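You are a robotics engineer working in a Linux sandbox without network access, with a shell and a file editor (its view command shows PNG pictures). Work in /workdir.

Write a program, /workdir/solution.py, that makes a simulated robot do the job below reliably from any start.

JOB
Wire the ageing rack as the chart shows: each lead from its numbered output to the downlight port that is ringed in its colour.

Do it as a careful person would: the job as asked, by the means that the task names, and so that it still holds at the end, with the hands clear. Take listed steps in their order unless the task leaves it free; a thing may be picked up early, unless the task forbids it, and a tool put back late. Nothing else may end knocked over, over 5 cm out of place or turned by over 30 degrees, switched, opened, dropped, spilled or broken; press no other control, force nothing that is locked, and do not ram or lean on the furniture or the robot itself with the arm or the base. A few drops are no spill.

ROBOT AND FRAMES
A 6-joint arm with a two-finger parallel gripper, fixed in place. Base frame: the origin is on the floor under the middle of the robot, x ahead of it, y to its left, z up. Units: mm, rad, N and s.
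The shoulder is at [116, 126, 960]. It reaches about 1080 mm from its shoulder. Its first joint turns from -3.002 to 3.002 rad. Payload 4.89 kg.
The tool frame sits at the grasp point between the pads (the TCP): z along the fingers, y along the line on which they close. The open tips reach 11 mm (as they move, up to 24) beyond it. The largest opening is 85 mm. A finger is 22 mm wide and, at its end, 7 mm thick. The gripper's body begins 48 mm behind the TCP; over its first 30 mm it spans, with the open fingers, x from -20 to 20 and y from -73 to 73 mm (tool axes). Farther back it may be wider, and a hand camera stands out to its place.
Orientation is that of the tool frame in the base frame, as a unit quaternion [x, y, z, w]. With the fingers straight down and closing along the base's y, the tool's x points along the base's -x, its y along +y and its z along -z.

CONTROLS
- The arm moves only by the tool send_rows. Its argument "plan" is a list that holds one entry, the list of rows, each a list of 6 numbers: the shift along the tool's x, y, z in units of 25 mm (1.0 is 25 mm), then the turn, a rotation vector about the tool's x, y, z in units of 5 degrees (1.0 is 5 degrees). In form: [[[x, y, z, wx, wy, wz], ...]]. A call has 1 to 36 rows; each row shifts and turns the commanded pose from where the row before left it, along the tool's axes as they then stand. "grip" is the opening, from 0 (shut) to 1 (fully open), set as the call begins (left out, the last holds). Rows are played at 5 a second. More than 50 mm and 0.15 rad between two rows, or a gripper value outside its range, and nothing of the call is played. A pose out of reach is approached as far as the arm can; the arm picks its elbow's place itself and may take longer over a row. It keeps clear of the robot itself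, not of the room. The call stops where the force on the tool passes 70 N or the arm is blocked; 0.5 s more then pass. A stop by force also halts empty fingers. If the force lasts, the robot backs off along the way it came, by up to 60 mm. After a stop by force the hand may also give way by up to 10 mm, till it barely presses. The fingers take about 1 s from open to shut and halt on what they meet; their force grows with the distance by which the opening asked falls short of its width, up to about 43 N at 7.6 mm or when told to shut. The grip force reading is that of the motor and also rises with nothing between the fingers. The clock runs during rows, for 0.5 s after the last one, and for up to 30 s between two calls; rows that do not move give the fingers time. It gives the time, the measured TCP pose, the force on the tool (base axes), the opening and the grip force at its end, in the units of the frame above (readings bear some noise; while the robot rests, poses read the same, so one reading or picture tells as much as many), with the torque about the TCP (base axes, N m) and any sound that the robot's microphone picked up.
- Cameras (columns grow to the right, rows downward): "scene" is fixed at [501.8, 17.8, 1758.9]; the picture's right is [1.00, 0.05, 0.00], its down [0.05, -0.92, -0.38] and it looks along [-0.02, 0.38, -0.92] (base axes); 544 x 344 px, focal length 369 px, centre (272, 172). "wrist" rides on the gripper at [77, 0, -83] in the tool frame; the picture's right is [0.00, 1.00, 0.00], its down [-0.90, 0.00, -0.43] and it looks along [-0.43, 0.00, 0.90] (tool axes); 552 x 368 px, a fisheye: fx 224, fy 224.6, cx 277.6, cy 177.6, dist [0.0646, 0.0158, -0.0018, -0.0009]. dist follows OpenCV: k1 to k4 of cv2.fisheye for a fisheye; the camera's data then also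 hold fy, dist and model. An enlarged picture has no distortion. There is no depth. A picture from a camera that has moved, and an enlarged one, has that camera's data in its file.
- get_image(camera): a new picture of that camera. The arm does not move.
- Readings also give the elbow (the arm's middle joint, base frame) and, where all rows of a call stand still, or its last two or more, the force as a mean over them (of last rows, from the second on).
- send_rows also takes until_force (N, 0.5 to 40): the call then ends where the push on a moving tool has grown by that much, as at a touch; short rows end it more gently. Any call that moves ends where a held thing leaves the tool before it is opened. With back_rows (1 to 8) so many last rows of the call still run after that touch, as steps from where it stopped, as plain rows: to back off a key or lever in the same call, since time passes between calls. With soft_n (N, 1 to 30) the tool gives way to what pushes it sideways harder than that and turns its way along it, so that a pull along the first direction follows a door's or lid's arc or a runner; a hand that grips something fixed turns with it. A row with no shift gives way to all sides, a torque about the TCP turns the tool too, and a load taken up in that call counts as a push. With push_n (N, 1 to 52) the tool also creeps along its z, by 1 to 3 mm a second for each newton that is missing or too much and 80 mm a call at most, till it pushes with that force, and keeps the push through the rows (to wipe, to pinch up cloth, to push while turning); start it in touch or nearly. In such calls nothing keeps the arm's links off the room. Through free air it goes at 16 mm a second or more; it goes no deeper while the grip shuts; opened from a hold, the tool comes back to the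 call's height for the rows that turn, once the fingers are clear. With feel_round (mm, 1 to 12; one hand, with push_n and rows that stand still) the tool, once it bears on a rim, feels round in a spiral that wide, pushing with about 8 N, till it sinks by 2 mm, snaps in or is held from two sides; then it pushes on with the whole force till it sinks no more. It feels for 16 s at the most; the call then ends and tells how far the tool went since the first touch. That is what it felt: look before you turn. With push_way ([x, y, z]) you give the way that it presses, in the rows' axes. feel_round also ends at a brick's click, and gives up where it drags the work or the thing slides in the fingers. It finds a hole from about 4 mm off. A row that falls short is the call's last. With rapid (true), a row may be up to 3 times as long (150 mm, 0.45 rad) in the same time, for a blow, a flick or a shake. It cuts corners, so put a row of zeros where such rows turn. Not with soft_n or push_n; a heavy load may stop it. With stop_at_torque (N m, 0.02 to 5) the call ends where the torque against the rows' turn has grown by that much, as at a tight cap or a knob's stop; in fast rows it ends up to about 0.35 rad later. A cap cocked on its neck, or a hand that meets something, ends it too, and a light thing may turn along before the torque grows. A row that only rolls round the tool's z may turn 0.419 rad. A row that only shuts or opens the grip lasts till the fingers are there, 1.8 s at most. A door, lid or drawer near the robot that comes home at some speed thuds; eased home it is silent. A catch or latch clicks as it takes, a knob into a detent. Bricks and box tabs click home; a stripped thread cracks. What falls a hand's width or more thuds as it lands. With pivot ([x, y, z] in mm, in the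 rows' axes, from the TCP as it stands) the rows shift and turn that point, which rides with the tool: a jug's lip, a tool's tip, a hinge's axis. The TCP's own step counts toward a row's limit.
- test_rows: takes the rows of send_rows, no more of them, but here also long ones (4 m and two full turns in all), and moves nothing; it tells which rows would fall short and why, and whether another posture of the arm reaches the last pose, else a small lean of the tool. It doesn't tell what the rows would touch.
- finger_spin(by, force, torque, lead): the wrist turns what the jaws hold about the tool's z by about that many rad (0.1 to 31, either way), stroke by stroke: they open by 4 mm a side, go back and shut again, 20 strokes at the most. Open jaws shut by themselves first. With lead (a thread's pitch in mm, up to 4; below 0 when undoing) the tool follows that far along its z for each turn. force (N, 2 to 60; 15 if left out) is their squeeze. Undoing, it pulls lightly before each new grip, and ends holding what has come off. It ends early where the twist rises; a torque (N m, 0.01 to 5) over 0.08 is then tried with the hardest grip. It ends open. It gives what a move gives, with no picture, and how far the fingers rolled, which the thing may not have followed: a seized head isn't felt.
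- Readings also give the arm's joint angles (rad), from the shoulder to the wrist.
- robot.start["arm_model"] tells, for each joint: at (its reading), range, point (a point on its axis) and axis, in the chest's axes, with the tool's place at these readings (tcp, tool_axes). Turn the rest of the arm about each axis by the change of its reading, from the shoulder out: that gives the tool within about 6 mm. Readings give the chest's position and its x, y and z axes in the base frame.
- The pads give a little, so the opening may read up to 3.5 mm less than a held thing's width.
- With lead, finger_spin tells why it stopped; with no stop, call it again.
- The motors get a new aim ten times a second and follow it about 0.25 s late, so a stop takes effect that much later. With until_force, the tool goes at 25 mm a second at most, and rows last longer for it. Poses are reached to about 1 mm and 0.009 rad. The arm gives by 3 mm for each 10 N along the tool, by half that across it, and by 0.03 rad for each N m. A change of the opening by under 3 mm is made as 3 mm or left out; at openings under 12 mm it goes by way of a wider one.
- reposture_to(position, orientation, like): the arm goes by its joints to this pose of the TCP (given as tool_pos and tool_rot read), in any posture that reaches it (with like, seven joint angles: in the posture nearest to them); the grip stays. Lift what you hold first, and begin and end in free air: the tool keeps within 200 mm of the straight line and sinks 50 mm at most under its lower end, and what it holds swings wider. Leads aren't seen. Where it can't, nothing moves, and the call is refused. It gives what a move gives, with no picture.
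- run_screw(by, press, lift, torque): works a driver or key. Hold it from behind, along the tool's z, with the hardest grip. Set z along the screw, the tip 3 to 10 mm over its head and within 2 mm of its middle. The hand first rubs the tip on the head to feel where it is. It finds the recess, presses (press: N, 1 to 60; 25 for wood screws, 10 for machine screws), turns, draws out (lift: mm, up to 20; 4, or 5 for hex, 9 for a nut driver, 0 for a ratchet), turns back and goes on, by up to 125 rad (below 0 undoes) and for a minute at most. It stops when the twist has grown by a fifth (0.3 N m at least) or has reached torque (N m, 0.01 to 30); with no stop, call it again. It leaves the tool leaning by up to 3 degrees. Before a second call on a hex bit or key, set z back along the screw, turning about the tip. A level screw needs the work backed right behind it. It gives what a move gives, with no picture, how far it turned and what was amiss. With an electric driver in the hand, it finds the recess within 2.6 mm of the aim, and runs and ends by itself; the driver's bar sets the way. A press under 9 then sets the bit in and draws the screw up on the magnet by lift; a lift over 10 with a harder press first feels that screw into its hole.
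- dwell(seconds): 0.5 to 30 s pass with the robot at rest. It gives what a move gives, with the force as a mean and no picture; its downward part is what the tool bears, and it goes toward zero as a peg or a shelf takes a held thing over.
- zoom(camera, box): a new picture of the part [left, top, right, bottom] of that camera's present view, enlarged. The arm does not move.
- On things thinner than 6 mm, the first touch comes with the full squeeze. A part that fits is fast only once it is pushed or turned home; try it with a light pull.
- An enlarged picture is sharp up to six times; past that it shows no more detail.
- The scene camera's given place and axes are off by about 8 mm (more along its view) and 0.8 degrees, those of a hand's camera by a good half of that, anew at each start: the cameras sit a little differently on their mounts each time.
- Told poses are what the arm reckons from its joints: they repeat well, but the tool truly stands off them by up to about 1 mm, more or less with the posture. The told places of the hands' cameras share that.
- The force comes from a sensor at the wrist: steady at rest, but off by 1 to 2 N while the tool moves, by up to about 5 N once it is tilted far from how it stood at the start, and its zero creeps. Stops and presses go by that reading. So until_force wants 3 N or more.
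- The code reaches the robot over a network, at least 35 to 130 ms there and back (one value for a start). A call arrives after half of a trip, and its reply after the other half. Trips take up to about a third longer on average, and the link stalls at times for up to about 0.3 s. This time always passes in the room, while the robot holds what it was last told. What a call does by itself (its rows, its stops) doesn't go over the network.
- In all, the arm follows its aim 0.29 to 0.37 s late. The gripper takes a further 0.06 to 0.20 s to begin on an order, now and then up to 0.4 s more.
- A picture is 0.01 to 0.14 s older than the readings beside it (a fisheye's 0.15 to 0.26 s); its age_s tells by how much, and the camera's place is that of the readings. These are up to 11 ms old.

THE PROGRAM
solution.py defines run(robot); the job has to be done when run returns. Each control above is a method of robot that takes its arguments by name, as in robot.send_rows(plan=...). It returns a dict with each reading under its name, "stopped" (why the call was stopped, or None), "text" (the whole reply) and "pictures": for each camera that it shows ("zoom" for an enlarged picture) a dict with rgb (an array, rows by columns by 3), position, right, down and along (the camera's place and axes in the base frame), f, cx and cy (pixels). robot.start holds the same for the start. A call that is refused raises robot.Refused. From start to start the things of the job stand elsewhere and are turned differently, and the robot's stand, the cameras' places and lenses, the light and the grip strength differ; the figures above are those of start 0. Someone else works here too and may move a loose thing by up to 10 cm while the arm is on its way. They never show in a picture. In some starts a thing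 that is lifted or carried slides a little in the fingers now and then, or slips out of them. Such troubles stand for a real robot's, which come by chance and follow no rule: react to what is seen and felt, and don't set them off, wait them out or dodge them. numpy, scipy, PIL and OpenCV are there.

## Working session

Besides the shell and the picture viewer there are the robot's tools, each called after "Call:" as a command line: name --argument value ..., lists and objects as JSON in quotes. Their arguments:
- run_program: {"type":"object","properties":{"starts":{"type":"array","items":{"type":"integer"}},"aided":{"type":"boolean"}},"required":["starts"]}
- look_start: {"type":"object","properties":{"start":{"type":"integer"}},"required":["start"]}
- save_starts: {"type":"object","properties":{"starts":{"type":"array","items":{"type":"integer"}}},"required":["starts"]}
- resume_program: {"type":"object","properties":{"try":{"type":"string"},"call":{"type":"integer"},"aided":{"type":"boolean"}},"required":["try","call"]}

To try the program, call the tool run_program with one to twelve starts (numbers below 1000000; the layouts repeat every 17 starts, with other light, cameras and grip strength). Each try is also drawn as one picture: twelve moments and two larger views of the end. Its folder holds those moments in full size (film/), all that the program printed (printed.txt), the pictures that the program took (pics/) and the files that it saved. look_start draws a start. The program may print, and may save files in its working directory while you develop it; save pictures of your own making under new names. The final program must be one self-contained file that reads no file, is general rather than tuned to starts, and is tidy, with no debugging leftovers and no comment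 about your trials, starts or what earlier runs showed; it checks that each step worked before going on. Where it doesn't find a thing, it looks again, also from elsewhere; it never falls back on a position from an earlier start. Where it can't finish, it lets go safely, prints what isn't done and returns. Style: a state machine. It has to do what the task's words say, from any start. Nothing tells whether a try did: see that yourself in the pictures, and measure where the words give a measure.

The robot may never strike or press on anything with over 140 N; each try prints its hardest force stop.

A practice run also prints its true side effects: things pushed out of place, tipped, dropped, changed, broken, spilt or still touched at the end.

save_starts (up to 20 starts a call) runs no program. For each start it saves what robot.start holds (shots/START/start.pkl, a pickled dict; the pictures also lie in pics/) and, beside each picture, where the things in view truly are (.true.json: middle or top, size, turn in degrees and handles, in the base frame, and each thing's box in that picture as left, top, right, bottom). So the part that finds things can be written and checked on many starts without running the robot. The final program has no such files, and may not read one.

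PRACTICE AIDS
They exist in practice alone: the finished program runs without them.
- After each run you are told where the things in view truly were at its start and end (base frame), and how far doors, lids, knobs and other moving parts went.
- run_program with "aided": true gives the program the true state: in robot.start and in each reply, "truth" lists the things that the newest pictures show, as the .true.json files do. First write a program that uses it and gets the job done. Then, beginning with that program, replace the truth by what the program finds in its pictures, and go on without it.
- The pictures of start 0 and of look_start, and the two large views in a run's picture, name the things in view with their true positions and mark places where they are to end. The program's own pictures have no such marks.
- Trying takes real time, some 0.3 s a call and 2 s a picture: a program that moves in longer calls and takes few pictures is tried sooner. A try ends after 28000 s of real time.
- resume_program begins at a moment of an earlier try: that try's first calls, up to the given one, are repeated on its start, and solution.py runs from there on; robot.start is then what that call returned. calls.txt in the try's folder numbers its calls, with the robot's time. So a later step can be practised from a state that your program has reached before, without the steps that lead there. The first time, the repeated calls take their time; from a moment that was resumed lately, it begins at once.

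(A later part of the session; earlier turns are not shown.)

```bash
cd /workdir; ls -R runs/002_start0; cat runs/002_start0/calls.txt | cut -c1-200; grep -v centre runs/002_start0/printed.txt | head -70; python3 -c "
import pickle,cv2,numpy as np
L=pickle.load(open('runs/002_start0/log.pkl','rb'))
for r in L:
    print(r.keys())
    for c,p in r['pictures'].items(): print(c,{a:(b if a!='rgb' else b.shape) for a,b in p.items()})
"
```

```text
runs/002_start0:
calls.txt
film
film.png
log.pkl
pics
printed.txt
solution.py

runs/002_start0/film:
00_0s.png
01_0s.png
02_0s.png
03_5s.png
04_5s.png
05_5s.png
06_5s.png
07_5s.png
08_5s.png
09_7s.png
10_7s.png
11_7s.png

runs/002_start0/pics:
000_scene.json
000_scene.png
000_wrist.json
000_wrist.png
001_zoom.json
001_zoom.png
002_zoom.json
002_zoom.png
004_wrist.json
004_wrist.png
007_wrist.json
007_wrist.png
009_wrist.json
009_wrist.png
010_zoom.json
010_zoom.png
1 0.0 s zoom
2 0.1 s zoom
3 3.5 s send_rows
4 3.5 s get_image
5 5.3 s send_rows
6 5.5 s get_image
7 7.3 s send_rows
8 7.3 s get_image
9 7.4 s zoom
3.82 times; it has an f, cx and cy of its own
4.91 times; it has an f, cx and cy of its own
13 1.5461339950561523 time_s: 3.5
tool_pos: [479.9, 399.6, 999.6]
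tool_rot: [-0.371, 0.929, 0.0, -0.001]
wrist_force: [0.1, 0.0, 0.4]
wrist_torque: [0.0, 0.0, 0.0]
width: 85.3
grip_force: 0.2
joint angles: [0.527, 0.227, 0.0, 1.688, 1.913, 1.571, -0.232]
elbow: [139.1, 54.0, 1374.1]
joints allow a turn about the tool's z of: [3.142, -2.793]
chest position: [-0.0, 0.0, 960.1]
chest axes: [[1.0, 0.0001, 0.0], [-0.0001, 1.0, 0.0], [0.0, 0.0, 1.0]] []
taken
5 0.8664090633392334 time_s: 5.3
tool_pos: [588.5, 500.5, 889.5]
tool_rot: [-0.374, 0.927, 0.0, -0.001]
wrist_force: [-0.4, 0.1, -0.1]
wrist_torque: [-0.02, -0.08, 0.0]
width: 12.4
grip_force: 0.0
joint angles: [0.572, 0.658, 0.0, 1.346, 2.002, 1.571, -0.195]
elbow: [275.0, 147.0, 1296.3]
joints allow a turn about the tool's z of: [3.142, -2.793]
chest position: [-0.0, 0.0, 960.1]
chest axes: [[1.0, 0.0, 0.0], [0.0, 1.0, 0.0], [0.0, 0.0, 1.0]] []
taken
3 0.8240447044372559 time_s: 7.3
tool_pos: [518.1, 449.7, 820.8]
tool_rot: [-0.375, 0.927, 0.001, 0.002]
wrist_force: [-0.4, 0.2, 0.2]
wrist_torque: [-0.02, -0.05, 0.0]
width: 85.3
grip_force: 0.1
joint angles: [0.565, 0.569, 0.0, 1.712, 2.286, 1.569, -0.202]
elbow: [249.8, 128.9, 1317.9]
joints allow a turn about the tool's z of: [3.142, -2.793]
chest position: [-0.0, 0.0, 960.1]
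chest axes: [[1.0, 0.0, 0.0], [0.0, 1.0, 0.0], [0.0, 0.0, 1.0]] []
taken
3.39 times; it has an f, cx and cy of its own
dict_keys(['stopped', 'text', '3.82 times; it has an f, cx and cy of its own', 'truth', 'pictures'])
zoom {'position': array([ 501.8,   17.8, 1758.9]), 'right': array([0.9987, 0.0514, 0.    ]), 'down': array([ 0.0475, -0.9218, -0.3847]), 'along': array([-0.0198,  0.3842, -0.9231]), 'f': 1410.3, 'cx': 67.5, 'cy': 294.3, 'age_s': 0.089, 'rgb': (344, 544, 3)}
dict_keys(['stopped', 'text', '4.91 times; it has an f, cx and cy of its own', 'truth', 'pictures'])
zoom {'position': array([ 501.8,   17.8, 1758.9]), 'right': array([0.9987, 0.0514, 0.    ]), 'down': array([ 0.0475, -0.9218, -0.3847]), 'along': array([-0.0198,  0.3842, -0.9231]), 'f': 1813.3, 'cx': 306.4, 'cy': 550.4, 'age_s': 0.073, 'rgb': (344, 544, 3)}
dict_keys(['stopped', 'text', 'taken', 'truth', 'pictures'])
wrist {'position': array([ 425.6,  347.6, 1083.4]), 'right': array([-6.896e-01,  7.241e-01, -1.000e-04]), 'down': array([0.6544, 0.6233, 0.4282]), 'along': array([ 0.3101,  0.2951, -0.9037]), 'f': 224.0, 'cx': 277.6, 'cy': 177.6, 'fy': 224.6, 'dist': array([ 0.0646,  0.0158, -0.0018, -0.0009]), 'model': 'fisheye', 'age_s': 0.217, 'rgb': (368, 552, 3)}
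dict_keys(['stopped', 'text', 'taken', 'truth', 'pictures'])
wrist {'position': array([534. , 448. , 973.3]), 'right': array([-0.6956,  0.7184, -0.0019]), 'down': array([0.648 , 0.6286, 0.43  ]), 'along': array([ 0.3101,  0.2979, -0.9028]), 'f': 224.0, 'cx': 277.6, 'cy': 177.6, 'fy': 224.6, 'dist': array([ 0.0646,  0.0158, -0.0018, -0.0009]), 'model': 'fisheye', 'age_s': 0.203, 'rgb': (368, 552, 3)}
dict_keys(['stopped', 'text', 'taken', 'truth', 'pictures'])
wrist {'position': array([463.7, 396.7, 904.1]), 'right': array([-6.959e-01,  7.181e-01, -2.000e-04]), 'down': array([0.6466, 0.6268, 0.4348]), 'along': array([ 0.3124,  0.3024, -0.9005]), 'f': 224.0, 'cx': 277.6, 'cy': 177.6, 'fy': 224.6, 'dist': array([ 0.0646,  0.0158, -0.0018, -0.0009]), 'model': 'fisheye', 'age_s': 0.222, 'rgb': (368, 552, 3)}
dict_keys(['stopped', 'text', '3.39 times; it has an f, cx and cy of its own', 'truth', 'pictures'])
zoom {'position': array([463.8, 396.7, 904.1]), 'right': array([-6.959e-01,  7.181e-01, -2.000e-04]), 'down': array([0.6466, 0.6268, 0.4348]), 'along': array([ 0.3124,  0.3024, -0.9005]), 'f': 758.3, 'cx': 286.0, 'cy': 451.2, 'age_s': 0.205, 'rgb': (552, 552, 3)}
```

View /workdir/runs/002_start0/film.png

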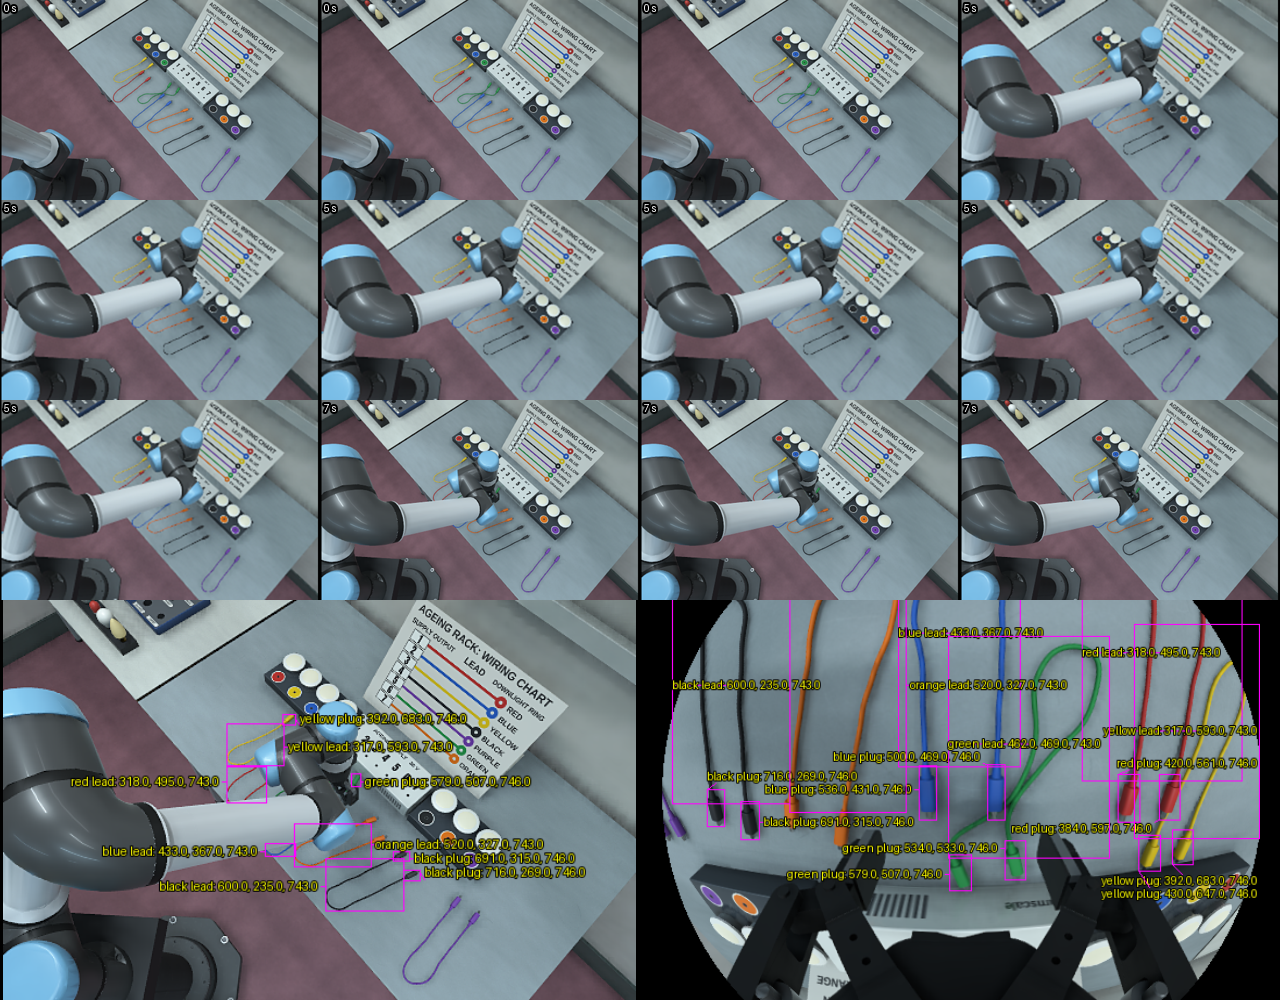

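```bash
cd /workdir; cat > tile.py <<'E'
import sys,cv2,numpy as np
def tile(ims,out,cols=3,w=552,names=None):
    o=[]
    for k,i in enumerate(ims):
        i=cv2.resize(i,(w,int(i.shape[0]*w/i.shape[1])),interpolation=cv2.INTER_CUBIC if w>i.shape[1] else cv2.INTER_AREA)
        if names: cv2.putText(i,names[k],(4,14),0,0.5,(0,255,255),1)
        o.append(i)
    rows=[]
    for k in range(0,len(o),cols):
        r=o[k:k+cols];h=max(i.shape[0] for i in r)
        r=[np.pad(i,((0,h-i.shape[0]),(0,0),(0,0))) for i in r]
        while len(r)<cols: r.append(r[0]*0)
        rows.append(np.hstack(r))
    cv2.imwrite(out,np.vstack(rows))
if __name__=='__main__':
    fs=sys.argv[3:]
    tile([cv2.imread(f) for f in fs],'/workdir/pics/t.png',int(sys.argv[1]),int(sys.argv[2]),[f.split('/')[-1] for f in fs])
E
python3 tile.py 2 800 runs/002_start0/pics/0{01,02,04,07,09,10}*.png
```

```text
(no output)
```

View /workdir/pics/t.png

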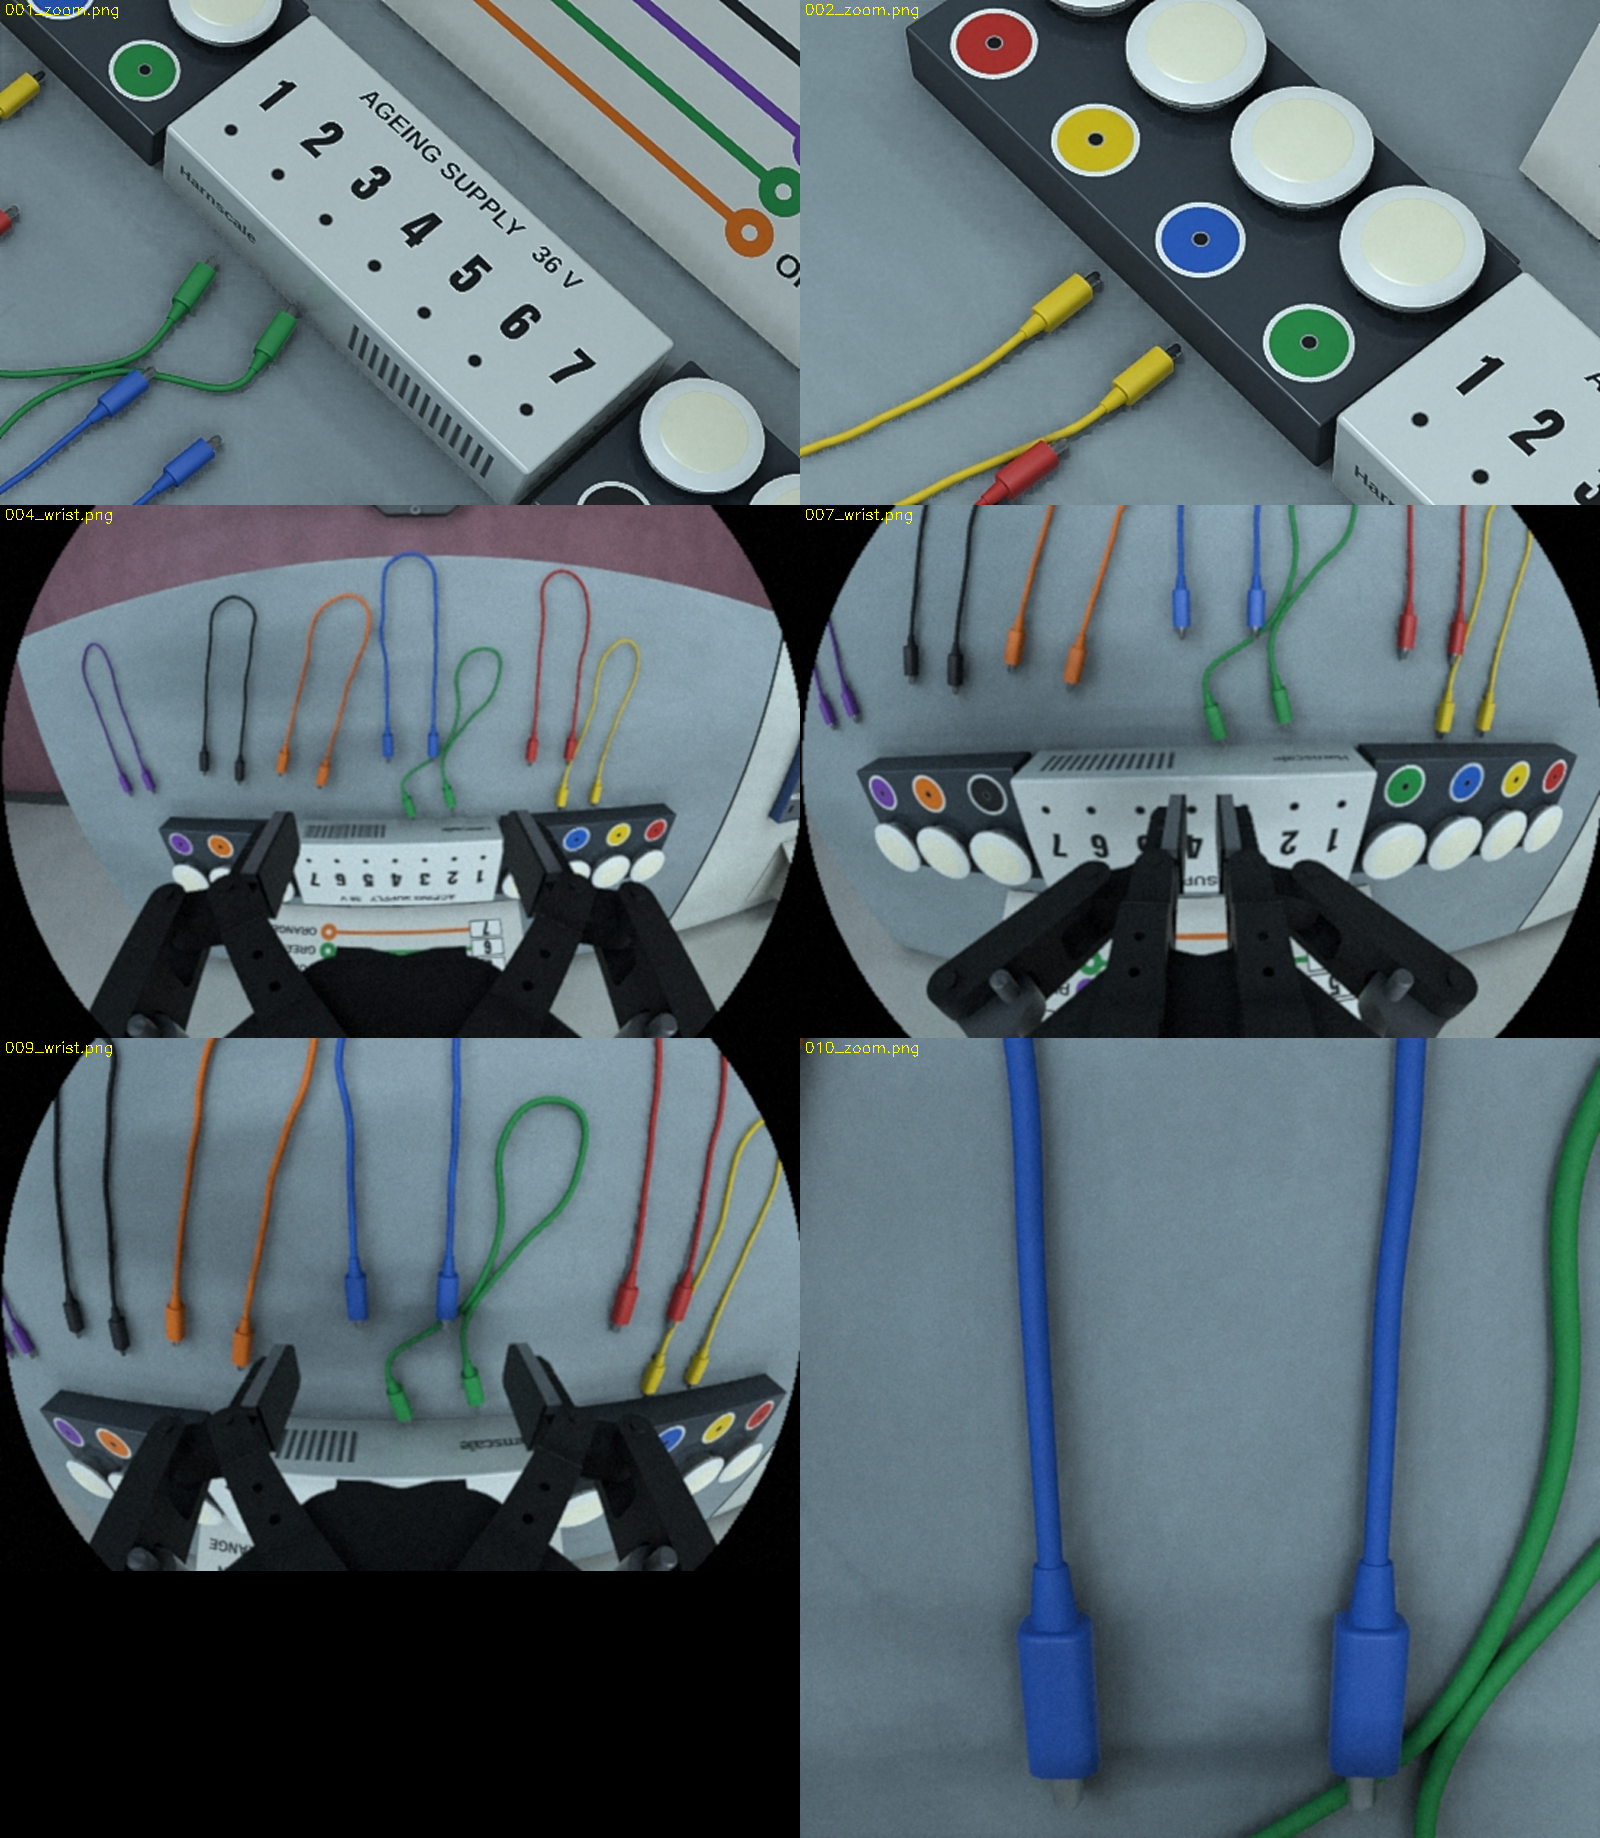

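```bash
cd /workdir; cat > base.py <<'E'
import numpy as np, pickle, time, cv2
from scipy.spatial.transform import Rotation as Rot
Z=np.array([0,0,1.])
def unit(v): return np.asarray(v,float)/np.linalg.norm(v)
def ori(az,tilt):
    """az: heading of tool -x when upright; tilt>0: fingers lean toward heading (camera beneath)"""
    u=np.array([np.cos(az),np.sin(az),0]);v=np.cross(Z,u)
    t=np.radians(tilt);z=np.sin(t)*u-np.cos(t)*Z;return Rot.from_matrix(np.c_[np.cross(v,z),v,z])
def camR(p): return np.c_[p['right'],p['down'],p['along']]
def ray(p,uv):
    uv=np.atleast_2d(uv).astype(float)
    if p.get('model')=='fisheye':
        K=np.array([[p['f'],0,p['cx']],[0,p['fy'],p['cy']],[0,0,1]])
        xy=cv2.fisheye.undistortPoints(uv[None],K,np.array(p['dist']))[0]
    else: xy=(uv-[p['cx'],p['cy']])/p['f']
    return np.c_[xy,np.ones(len(xy))]@camR(p).T
def onz(p,uv,z):
    d=ray(p,uv);return p['position']+d*((z-p['position'][2])/d[:,2])[:,None]
def proj(p,X):
    c=(np.atleast_2d(X)-p['position'])@camR(p)
    if p.get('model')=='fisheye':
        r=np.hypot(c[:,0],c[:,1]);t=np.arctan2(r,c[:,2]);k=p['dist']
        td=t*(1+k[0]*t**2+k[1]*t**4+k[2]*t**6+k[3]*t**8)
        return c[:,:2]*(td/np.maximum(r,1e-9))[:,None]*[p['f'],p['fy']]+[p['cx'],p['cy']]
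    return c[:,:2]/c[:,2:]*p['f']+[p['cx'],p['cy']]
class B:
    def __init__(s,robot):
        s.rb=robot;s.r=robot.start;s.log=[]
        if 'tool_pos' not in s.r: s.r=robot.dwell(seconds=0.5)
    @property
    def p(s): return np.array(s.r['tool_pos'])
    @property
    def R(s): return Rot.from_quat(s.r['tool_rot'])
    def say(s,tag=''):
        r=s.r;print(tag,r['time_s'],r['tool_pos'],r['tool_rot'],'F',r['wrist_force'],r['wrist_torque'],'w',r['width'],r['grip_force'],r['joint angles'],r['stopped'],[l for l in r['text'].split('\n') if l.split(':')[0] not in('time_s','tool_pos','tool_rot','wrist_force','wrist_torque','width','grip_force','joint angles','elbow','chest position','chest axes',"joints allow a turn about the tool's z of")])
    def go(s,p,R=None,step=40,rest=0,**k):
        p0=s.p;R0=s.R;R=R0 if R is None else R;p=np.array(p,float)
        rv=(R0.inv()*R).as_rotvec()
        n=int(max(1,np.ceil(np.linalg.norm(p-p0)/step),np.ceil(np.linalg.norm(rv)/0.13)))
        rows=[];Rc=R0
        for i in range(n):
            rows.append(list(Rc.inv().apply((p-p0)/n)/25)+list(np.degrees(rv/n)/5));Rc=Rc*Rot.from_rotvec(rv/n)
        rows+=[[0]*6]*rest
        s.r=s.rb.send_rows(plan=[rows],**k);s.say('go %s err %s %s'%(np.round(p,1),np.round(s.p-p,1),np.round(np.degrees((R.inv()*s.R).as_rotvec()),2)))
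    def pic(s,cam,box=None):
        r=s.rb.get_image(camera=cam) if box is None else s.rb.zoom(camera=cam,box=[int(b) for b in box])
        p=list(r['pictures'].values())[0];p['tool']=(s.p,s.R.as_quat());p['truth']=r.get('truth');p['box']=box;p['cam']=cam;s.log.append(p);return p
    def save(s): pickle.dump(s.log,open('log.pkl','wb'))
E
python3 -c "
from base import *
import json
L=pickle.load(open('runs/002_start0/log.pkl','rb'))
p=L[0]['pictures']['zoom']
k=544/800
print(onz(p,np.array([[231,130],[278,174],[374,265],[526,409],[144,69]])*k,785))
p=L[1]['pictures']['zoom']
print(onz(p,np.array([[194,43],[295,139],[400,239],[509,342]])*k,780))
for s in range(17):
    t=json.load(open(f'shots/{s}/pics/000_scene.true.json'))
    print({tuple(x['size']) for x in t['things'] if 'plug' in x['name']},end=' ')
    d=pickle.load(open(f'shots/{s}/start.pkl','rb'));w=d['pictures']['wrist'];R=Rot.from_quat(d['tool_rot'])
    print(R.inv().apply(w['position']-d['tool_pos']).round(1),R.inv().apply(w['along']).round(3),w['f'],w['cx'],w['cy'],d['arm_model']['point'][0],d['joint angles'])
"
cat base.py > solution.py; cat >> solution.py <<'E'
def run(robot):
    b=B(robot);az=np.radians(44.5);u=np.array([np.cos(az),np.sin(az),0]);v=np.cross(Z,u)
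    c=np.array([607,535,785.])
    b.go([480,400,1000.],ori(az,0),rest=2)
    b.pic('wrist',[100,0,460,368]);b.pic('wrist',[150,20,400,220]);b.pic('wrist',[0,0,552,368])
    for dv,du,h,a,t in [(0,30,170,0,0),(200,20,120,0,0),(100,20,100,60,0),(0,20,100,0,0),(0,0,100,-80,0),(0,0,100,80,0),(-100,20,100,-60,0),(-200,20,120,0,0),(0,-50,130,0,25),(0,0,90,-90,-30),(0,0,90,90,-30)]:
        if t<0: b.go(c+150*Z,ori(az,0))
        b.go(c+dv*v+du*u+h*Z,ori(az+np.radians(a),t),rest=3)
        b.pic('wrist');b.pic('wrist',[170,40,386,256])
    b.pic('scene')
    b.save()
E
```

```text
[[543.0292343  604.25674606 785.        ]
 [568.95393569 578.31919201 785.        ]
 [620.43239152 526.14899546 785.        ]
 [698.07252897 447.51336041 785.        ]
 [494.29887681 640.41803784 785.        ]]
[[345.72552274 793.88622834 780.        ]
 [395.17452939 743.87571442 780.        ]
 [444.8608392  693.52865666 780.        ]
 [494.65036352 643.46478677 780.        ]]
{(12.0, 12.0, 46.0)} [ 75.6   0.1 -83.6] [-0.429 -0.     0.903] 224.0 277.6 177.6 [60.0, 0.0, 0.0] [-0.414, -0.01, 0.0, 1.738, 1.728, 1.571, -0.415]
{(12.0, 12.0, 46.0)} [ 75.4  -0.2 -83.9] [-0.429 -0.     0.903] 224.0 277.6 177.6 [60.0, 0.0, 0.0] [-0.487, 0.037, 0.0, 1.777, 1.813, 1.571, -0.485]
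{(12.0, 12.0, 46.0)} [ 75.6  -0.2 -83.6] [-0.43  -0.001  0.903] 224.0 277.6 177.6 [60.0, 0.0, 0.0] [0.958, 0.201, 0.0, 1.562, 1.763, 1.571, 0.958]
{(12.0, 12.0, 46.0)} [ 75.5  -0.3 -83.7] [-0.431  0.     0.902] 224.0 277.6 177.6 [60.0, 0.0, 0.0] [-0.33, 0.126, 0.0, 1.721, 1.847, 1.571, -0.33]
{(12.0, 12.0, 46.0)} [ 75.8   0.1 -83.4] [-0.43  -0.     0.903] 224.0 277.6 177.6 [60.0, 0.0, 0.0] [1.241, 0.106, 0.0, 1.56, 1.667, 1.571, 1.241]
{(12.0, 12.0, 46.0)} [ 75.4  -0.5 -83.7] [-0.431  0.     0.902] 224.0 277.6 177.6 [60.0, 0.0, 0.0] [0.955, 0.279, 0.0, 1.621, 1.899, 1.571, 0.955]
{(12.0, 12.0, 46.0)} [ 75.3  -0.3 -83.6] [-0.429  0.001  0.903] 224.0 277.6 177.6 [60.0, 0.0, 0.0] [0.532, -0.091, 0.0, 1.937, 1.848, 1.569, 0.532]
{(12.0, 12.0, 46.0)} [ 76.2  -0.3 -83.2] [-0.429  0.     0.903] 224.0 277.6 177.6 [60.0, 0.0, 0.0] [0.147, 0.154, 0.0, 1.581, 1.735, 1.571, 0.147]
{(12.0, 12.0, 46.0)} [ 75.4  -0.2 -84. ] [-0.431  0.     0.902] 224.0 277.6 177.6 [60.0, 0.0, 0.0] [1.161, 0.07, 0.0, 1.609, 1.681, 1.571, 1.161]
{(12.0, 12.0, 46.0)} [ 75.5  -0.1 -83.5] [-0.43  -0.     0.903] 224.0 277.6 177.6 [60.0, 0.0, 0.0] [0.953, -0.014, 0.0, 1.822, 1.808, 1.571, 0.953]
{(12.0, 12.0, 46.0)} [ 75.6   0.3 -84. ] [-0.429 -0.001  0.903] 224.0 277.6 177.6 [60.0, 0.0, 0.0] [-0.257, 0.101, 0.0, 1.677, 1.778, 1.571, -0.257]
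{(12.0, 12.0, 46.0)} [ 75.5   0.  -83.6] [-0.431 -0.001  0.902] 224.0 277.6 177.6 [60.0, 0.0, 0.0] [0.04, 0.012, 0.0, 1.691, 1.703, 1.571, 0.04]
{(12.0, 12.0, 46.0)} [ 75.8  -0.1 -83.3] [-0.431 -0.001  0.902] 224.0 277.6 177.6 [60.0, 0.0, 0.0] [0.918, -0.077, 0.0, 1.897, 1.82, 1.571, 0.916]
{(12.0, 12.0, 46.0)} [ 75.5  -0.5 -83.6] [-0.431  0.002  0.902] 224.0 277.6 177.6 [60.0, 0.0, 0.0] [0.382, -0.11, 0.0, 2.016, 1.906, 1.573, 0.384]
{(12.0, 12.0, 46.0)} [ 75.1  -0.2 -83.8] [-0.431 -0.     0.902] 224.0 277.6 177.6 [60.0, 0.0, 0.0] [0.77, 0.216, 0.0, 1.431, 1.649, 1.571, 0.768]
{(12.0, 12.0, 46.0)} [ 75.5  -0.5 -83.6] [-0.431 -0.001  0.902] 224.0 277.6 177.6 [60.0, 0.0, 0.0] [0.291, -0.101, 0.0, 1.939, 1.838, 1.571, 0.29]
{(12.0, 12.0, 46.0)} [ 75.9  -0.4 -83.4] [-0.433  0.001  0.902] 224.0 277.6 177.6 [60.0, 0.0, 0.0] [0.356, -0.124, 0.0, 2.049, 1.925, 1.569, 0.356]
```

Call:
run_program --starts '[0]' --aided true

```text
start 0: the program ran to its end; ended at 48 s after 40 calls; force stops 0; side effects: none; picture: runs/003_start0/film.png
truly, at the start (base frame, mm): red lead middle [318.0, 495.0, 743.0]; red plug middle [384.0, 597.0, 746.0], turned -45.0 degrees; red plug middle [420.0, 561.0, 746.0], turned -45.0 degrees; yellow lead middle [317.0, 593.0, 743.0]; yellow plug middle [392.0, 683.0, 746.0], turned -43.0 degrees; yellow plug middle [430.0, 647.0, 746.0], turned -43.0 degrees; blue lead middle [433.0, 367.0, 743.0]; blue plug middle [500.0, 469.0, 746.0], turned -46.0 degrees; blue plug middle [536.0, 431.0, 746.0], turned -46.0 degrees; green lead middle [462.0, 469.0, 743.0]; green plug middle [534.0, 533.0, 746.0], turned -29.0 degrees; green plug middle [579.0, 507.0, 746.0], turned -29.0 degrees; black lead middle [600.0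, 235.0, 743.0]; black plug middle [691.0, 315.0, 746.0], turned -61.0 degrees; black plug middle [716.0, 269.0, 746.0], turned -61.0 degrees; orange lead middle [520.0, 327.0, 743.0]
truly, at the end (base frame, mm): red lead middle [318.0, 495.0, 743.0]; yellow lead middle [317.0, 593.0, 743.0]; yellow plug middle [392.0, 683.0, 746.0], turned -43.0 degrees; blue lead middle [433.0, 367.0, 743.0]; blue plug middle [500.0, 469.0, 746.0], turned -46.0 degrees; blue plug middle [536.0, 431.0, 746.0], turned -46.0 degrees; green lead middle [462.0, 469.0, 743.0]; green plug middle [534.0, 533.0, 746.0], turned -29.0 degrees; green plug middle [579.0, 507.0, 746.0], turned -29.0 degrees; black lead middle [600.0, 235.0, 743.0]; black plug middle [691.0, 315.0, 746.0], turned -61.0 degrees; black plug middle [716.0, 269.0, 746.0], turned -61.0 degrees; orange lead middle [520.0, 327.0, 743.0]; orange plug middle [618.0, 399.0, 746.0], turned -66.0 degrees; orange plug middle [639.0, 351.0, 746.0], turned -66.0 degrees; purple lead middle [760.0, 102.0, 743.0]
5. ] err [ 0.6 -0.1 -0.3] [ 0.06  0.15 -0.06] 15.2 [621.9, 548.9, 884.7] [-0.379, 0.925, -0.001, -0.001] F [-0.4, 0.1, -0.1] [-0.02, -0.05, -0.01] w 85.3 0.0 [0.602, 0.799, 0.0, 1.107, 1.904, 1.573, -0.173] None ['mean force: [-0.29, 0.03, 0.18]']
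go [607. 535. 885.] err [-0.4  0.1 -0.5] [-0.04  0.25  0.25] 18.7 [606.6, 535.1, 884.5] [0.307, 0.952, 0.001, -0.002] F [0.1, -0.1, -0.1] [0.03, 0.02, -0.01] w 85.3 0.0 [0.597, 0.749, 0.0, 1.201, 1.946, 1.567, 1.22] None ['mean force: [0.07, 0.0, -0.08]']
go [607. 535. 885.] err [-0.5  0.3 -0.5] [-0.15  0.21  0.19] 24.5 [606.5, 535.3, 884.5] [0.884, -0.467, 0.001, 0.002] F [0.0, 0.1, 0.0] [0.01, 0.0, 0.0] w 85.3 0.1 [0.6, 0.749, 0.0, 1.199, 1.948, 1.574, -1.571] None ['mean force: [0.03, -0.03, 0.13]']
go [691.4 477.7 885. ] err [ 0.4 -0.1 -0.7] [ 0.13  0.1  -0.1 ] 29.6 [691.8, 477.6, 884.3] [0.134, 0.991, -0.001, -0.001] F [-0.3, 0.0, 0.1] [0.01, -0.03, -0.01] w 85.3 0.0 [0.476, 0.815, 0.0, 1.079, 1.892, 1.571, 0.747] None ['mean force: [-0.32, 0.21, 0.14]']
go [761.4 406.4 905. ] err [ 0.4 -0.3  0.4] [-0.23 -0.34 -0.02] 32.8 [761.8, 406.1, 905.4] [-0.379, 0.926, 0.003, 0.002] F [-0.4, 0.2, 0.0] [-0.01, -0.04, -0.01] w 85.3 0.0 [0.356, 0.846, 0.0, 0.969, 1.819, 1.564, -0.421] None ['mean force: [-0.29, 0.14, -0.04]']
go [571.3 500.  915. ] err [ 0.2 -0.4 -0.5] [ 0.37  0.22 -0.21] 35.3 [571.5, 499.6, 914.5] [-0.371, 0.904, 0.078, 0.2] F [0.0, -0.5, -0.9] [0.11, -0.03, 0.01] w 85.3 0.0 [0.557, 0.489, 0.0, 1.749, 2.663, 1.487, -0.202] None ['mean force: [-0.19, -0.24, -0.6]']
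go [607. 535. 935.] err [-1.   0.2 -0.1] [-0.08 -0.4   0.09] 36.8 [606.0, 535.2, 934.9] [-0.378, 0.926, 0.002, 0.003] F [0.1, 0.0, -0.1] [0.01, 0.0, -0.01] w 85.3 0.1 [0.599, 0.702, 0.0, 1.15, 1.859, 1.569, -0.176] None []
go [607. 535. 875.] err [0.  0.2 0.7] [ 0.25  0.2  -0.11] 40.6 [607.0, 535.2, 875.7] [0.372, 0.891, 0.099, -0.241] F [-0.5, 0.7, -0.9] [-0.06, -0.05, 0.04] w 85.3 0.0 [0.443, 0.801, 0.0, 1.168, 1.775, 1.077, 1.185] None ['mean force: [-0.5, 0.76, -0.89]']
go [607. 535. 935.] err [0.  0.2 0. ] [0.17 0.19 0.09] 44.0 [607.0, 535.2, 935.0] [-0.378, 0.926, -0.002, -0.001] F [-0.2, 0.4, 0.1] [-0.03, -0.03, -0.01] w 85.3 0.0 [0.599, 0.709, 0.0, 1.134, 1.84, 1.573, -0.175] None []
go [607. 535. 875.] err [-0.4  0.1 -0.1] [ 0.11 -0.17  0.33] 47.8 [606.6, 535.1, 874.9] [0.89, -0.376, 0.238, 0.098] F [0.2, 0.4, -0.3] [-0.03, 0.01, -0.03] w 85.3 0.0 [0.756, 0.812, 0.0, 1.206, 2.03, 2.091, -1.59] None ['mean force: [0.18, 0.58, -0.07]']
```

```bash
cd /workdir; python3 tile.py 4 420 runs/003_start0/pics/*zoom.png $(ls runs/003_start0/pics/*scene.png | tail -1); python3 -c "
from base import *
L=pickle.load(open('runs/003_start0/log.pkl','rb'))
for p in L:
    R=Rot.from_quat(p['tool'][1])
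    print(p['box'],p['f'],p['cx'],p['cy'],p['rgb'].shape,R.inv().apply(p['position']-p['tool'][0]).round(1),R.inv().apply(p['along']).round(4),R.inv().apply(p['right']).round(4))
"
```

```text
[100, 0, 460, 368] 217.3 270.2 260.9 (552, 552, 3) [ 75.4  -0.  -83.7] [-4.296e-01  4.000e-04  9.030e-01] [1.1000e-03 1.0001e+00 2.0000e-04]
[150, 20, 400, 220] 389.0 282.8 409.6 (552, 552, 3) [ 75.4  -0.  -83.7] [-4.297e-01  3.000e-04  9.030e-01] [1.1000e-03 1.0001e+00 2.0000e-04]
[0, 0, 552, 368] 128.7 275.8 275.8 (552, 552, 3) [ 75.4  -0.1 -83.7] [-4.298e-01  4.000e-04  9.030e-01] [1.1000e-03 1.0001e+00 1.0000e-04]
None 224.0 277.6 177.6 (368, 552, 3) [ 75.5  -0.  -83.8] [-4.303e-01  4.000e-04  9.027e-01] [1.e-03 1.e+00 2.e-04]
[170, 40, 386, 256] 479.8 274.7 358.7 (552, 552, 3) [ 75.5  -0.  -83.8] [-4.303e-01  4.000e-04  9.027e-01] [1.e-03 1.e+00 2.e-04]
None 224.0 277.6 177.6 (368, 552, 3) [ 75.5  -0.4 -83.6] [-0.4292  0.0013  0.9033] [ 2.e-03  1.e+00 -5.e-04]
[170, 40, 386, 256] 479.8 274.7 358.7 (552, 552, 3) [ 75.5  -0.4 -83.6] [-0.4292  0.0013  0.9033] [ 2.e-03  1.e+00 -5.e-04]
None 224.0 277.6 177.6 (368, 552, 3) [ 75.5  -0.4 -83.7] [-0.4301  0.0013  0.9028] [ 4.0e-04  1.0e+00 -1.2e-03]
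[170, 40, 386, 256] 479.8 274.7 358.7 (552, 552, 3) [ 75.5  -0.4 -83.7] [-0.4301  0.0013  0.9028] [ 3.0e-04  1.0e+00 -1.2e-03]
None 224.0 277.6 177.6 (368, 552, 3) [ 75.2  -0.  -83.6] [-4.292e-01 -4.000e-04  9.032e-01] [5.e-04 1.e+00 6.e-04]
[170, 40, 386, 256] 479.8 274.7 358.7 (552, 552, 3) [ 75.2  -0.  -83.6] [-4.293e-01 -3.000e-04  9.032e-01] [5.000e-04 9.999e-01 6.000e-04]
None 224.0 277.6 177.6 (368, 552, 3) [ 75.4  -0.1 -83.5] [-4.306e-01 -6.000e-04  9.026e-01] [0.0023 0.9999 0.0017]
[170, 40, 386, 256] 479.8 274.7 358.7 (552, 552, 3) [ 75.4  -0.1 -83.5] [-4.306e-01 -6.000e-04  9.026e-01] [0.0023 0.9999 0.0017]
None 224.0 277.6 177.6 (368, 552, 3) [ 75.6  -0.1 -83.8] [-4.294e-01  2.000e-04  9.031e-01] [0.0027 1.     0.001 ]
[170, 40, 386, 256] 479.8 274.7 358.7 (552, 552, 3) [ 75.7  -0.1 -83.8] [-4.293e-01  2.000e-04  9.031e-01] [0.0026 1.     0.001 ]
None 224.0 277.6 177.6 (368, 552, 3) [ 75.4  -0.3 -83.7] [-4.303e-01  7.000e-04  9.027e-01] [ 1.1e-03  1.0e+00 -2.0e-04]
[170, 40, 386, 256] 479.8 274.7 358.7 (552, 552, 3) [ 75.5  -0.3 -83.7] [-4.303e-01  8.000e-04  9.027e-01] [ 1.2e-03  1.0e+00 -2.0e-04]
None 224.0 277.6 177.6 (368, 552, 3) [ 75.4  -0.2 -83.5] [-0.4295  0.0011  0.903 ] [ 8.0000e-04  1.0001e+00 -8.0000e-04]
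[170, 40, 386, 256] 479.8 274.7 358.7 (552, 552, 3) [ 75.4  -0.1 -83.5] [-0.4296  0.001   0.903 ] [ 8.e-04  1.e+00 -8.e-04]
None 224.0 277.6 177.6 (368, 552, 3) [ 75.8  -0.  -83.5] [-0.4307 -0.0013  0.9025] [3.0e-04 1.0e+00 1.6e-03]
[170, 40, 386, 256] 479.8 274.7 358.7 (552, 552, 3) [ 75.8  -0.  -83.5] [-0.4307 -0.0013  0.9025] [3.0e-04 1.0e+00 1.6e-03]
None 224.0 277.6 177.6 (368, 552, 3) [ 75.4  -0.1 -83.4] [-0.4297 -0.0011  0.903 ] [8.0e-04 1.0e+00 1.8e-03]
[170, 40, 386, 256] 479.8 274.7 358.7 (552, 552, 3) [ 75.4  -0.1 -83.4] [-0.4297 -0.0013  0.903 ] [8.0e-04 1.0e+00 1.8e-03]
None 224.0 277.6 177.6 (368, 552, 3) [ 75.9  -0.2 -83.4] [-0.4308  0.0016  0.9025] [ 3.1e-03  1.0e+00 -3.0e-04]
[170, 40, 386, 256] 479.8 274.7 358.7 (552, 552, 3) [ 75.9  -0.2 -83.4] [-0.4308  0.0017  0.9025] [ 3.1e-03  1.0e+00 -3.0e-04]
None 369.0 272.0 172.0 (344, 544, 3) [ 698.7  432.1 -620.7] [-0.7105 -0.2498  0.658 ] [ 0.5711 -0.7511  0.3314]
```

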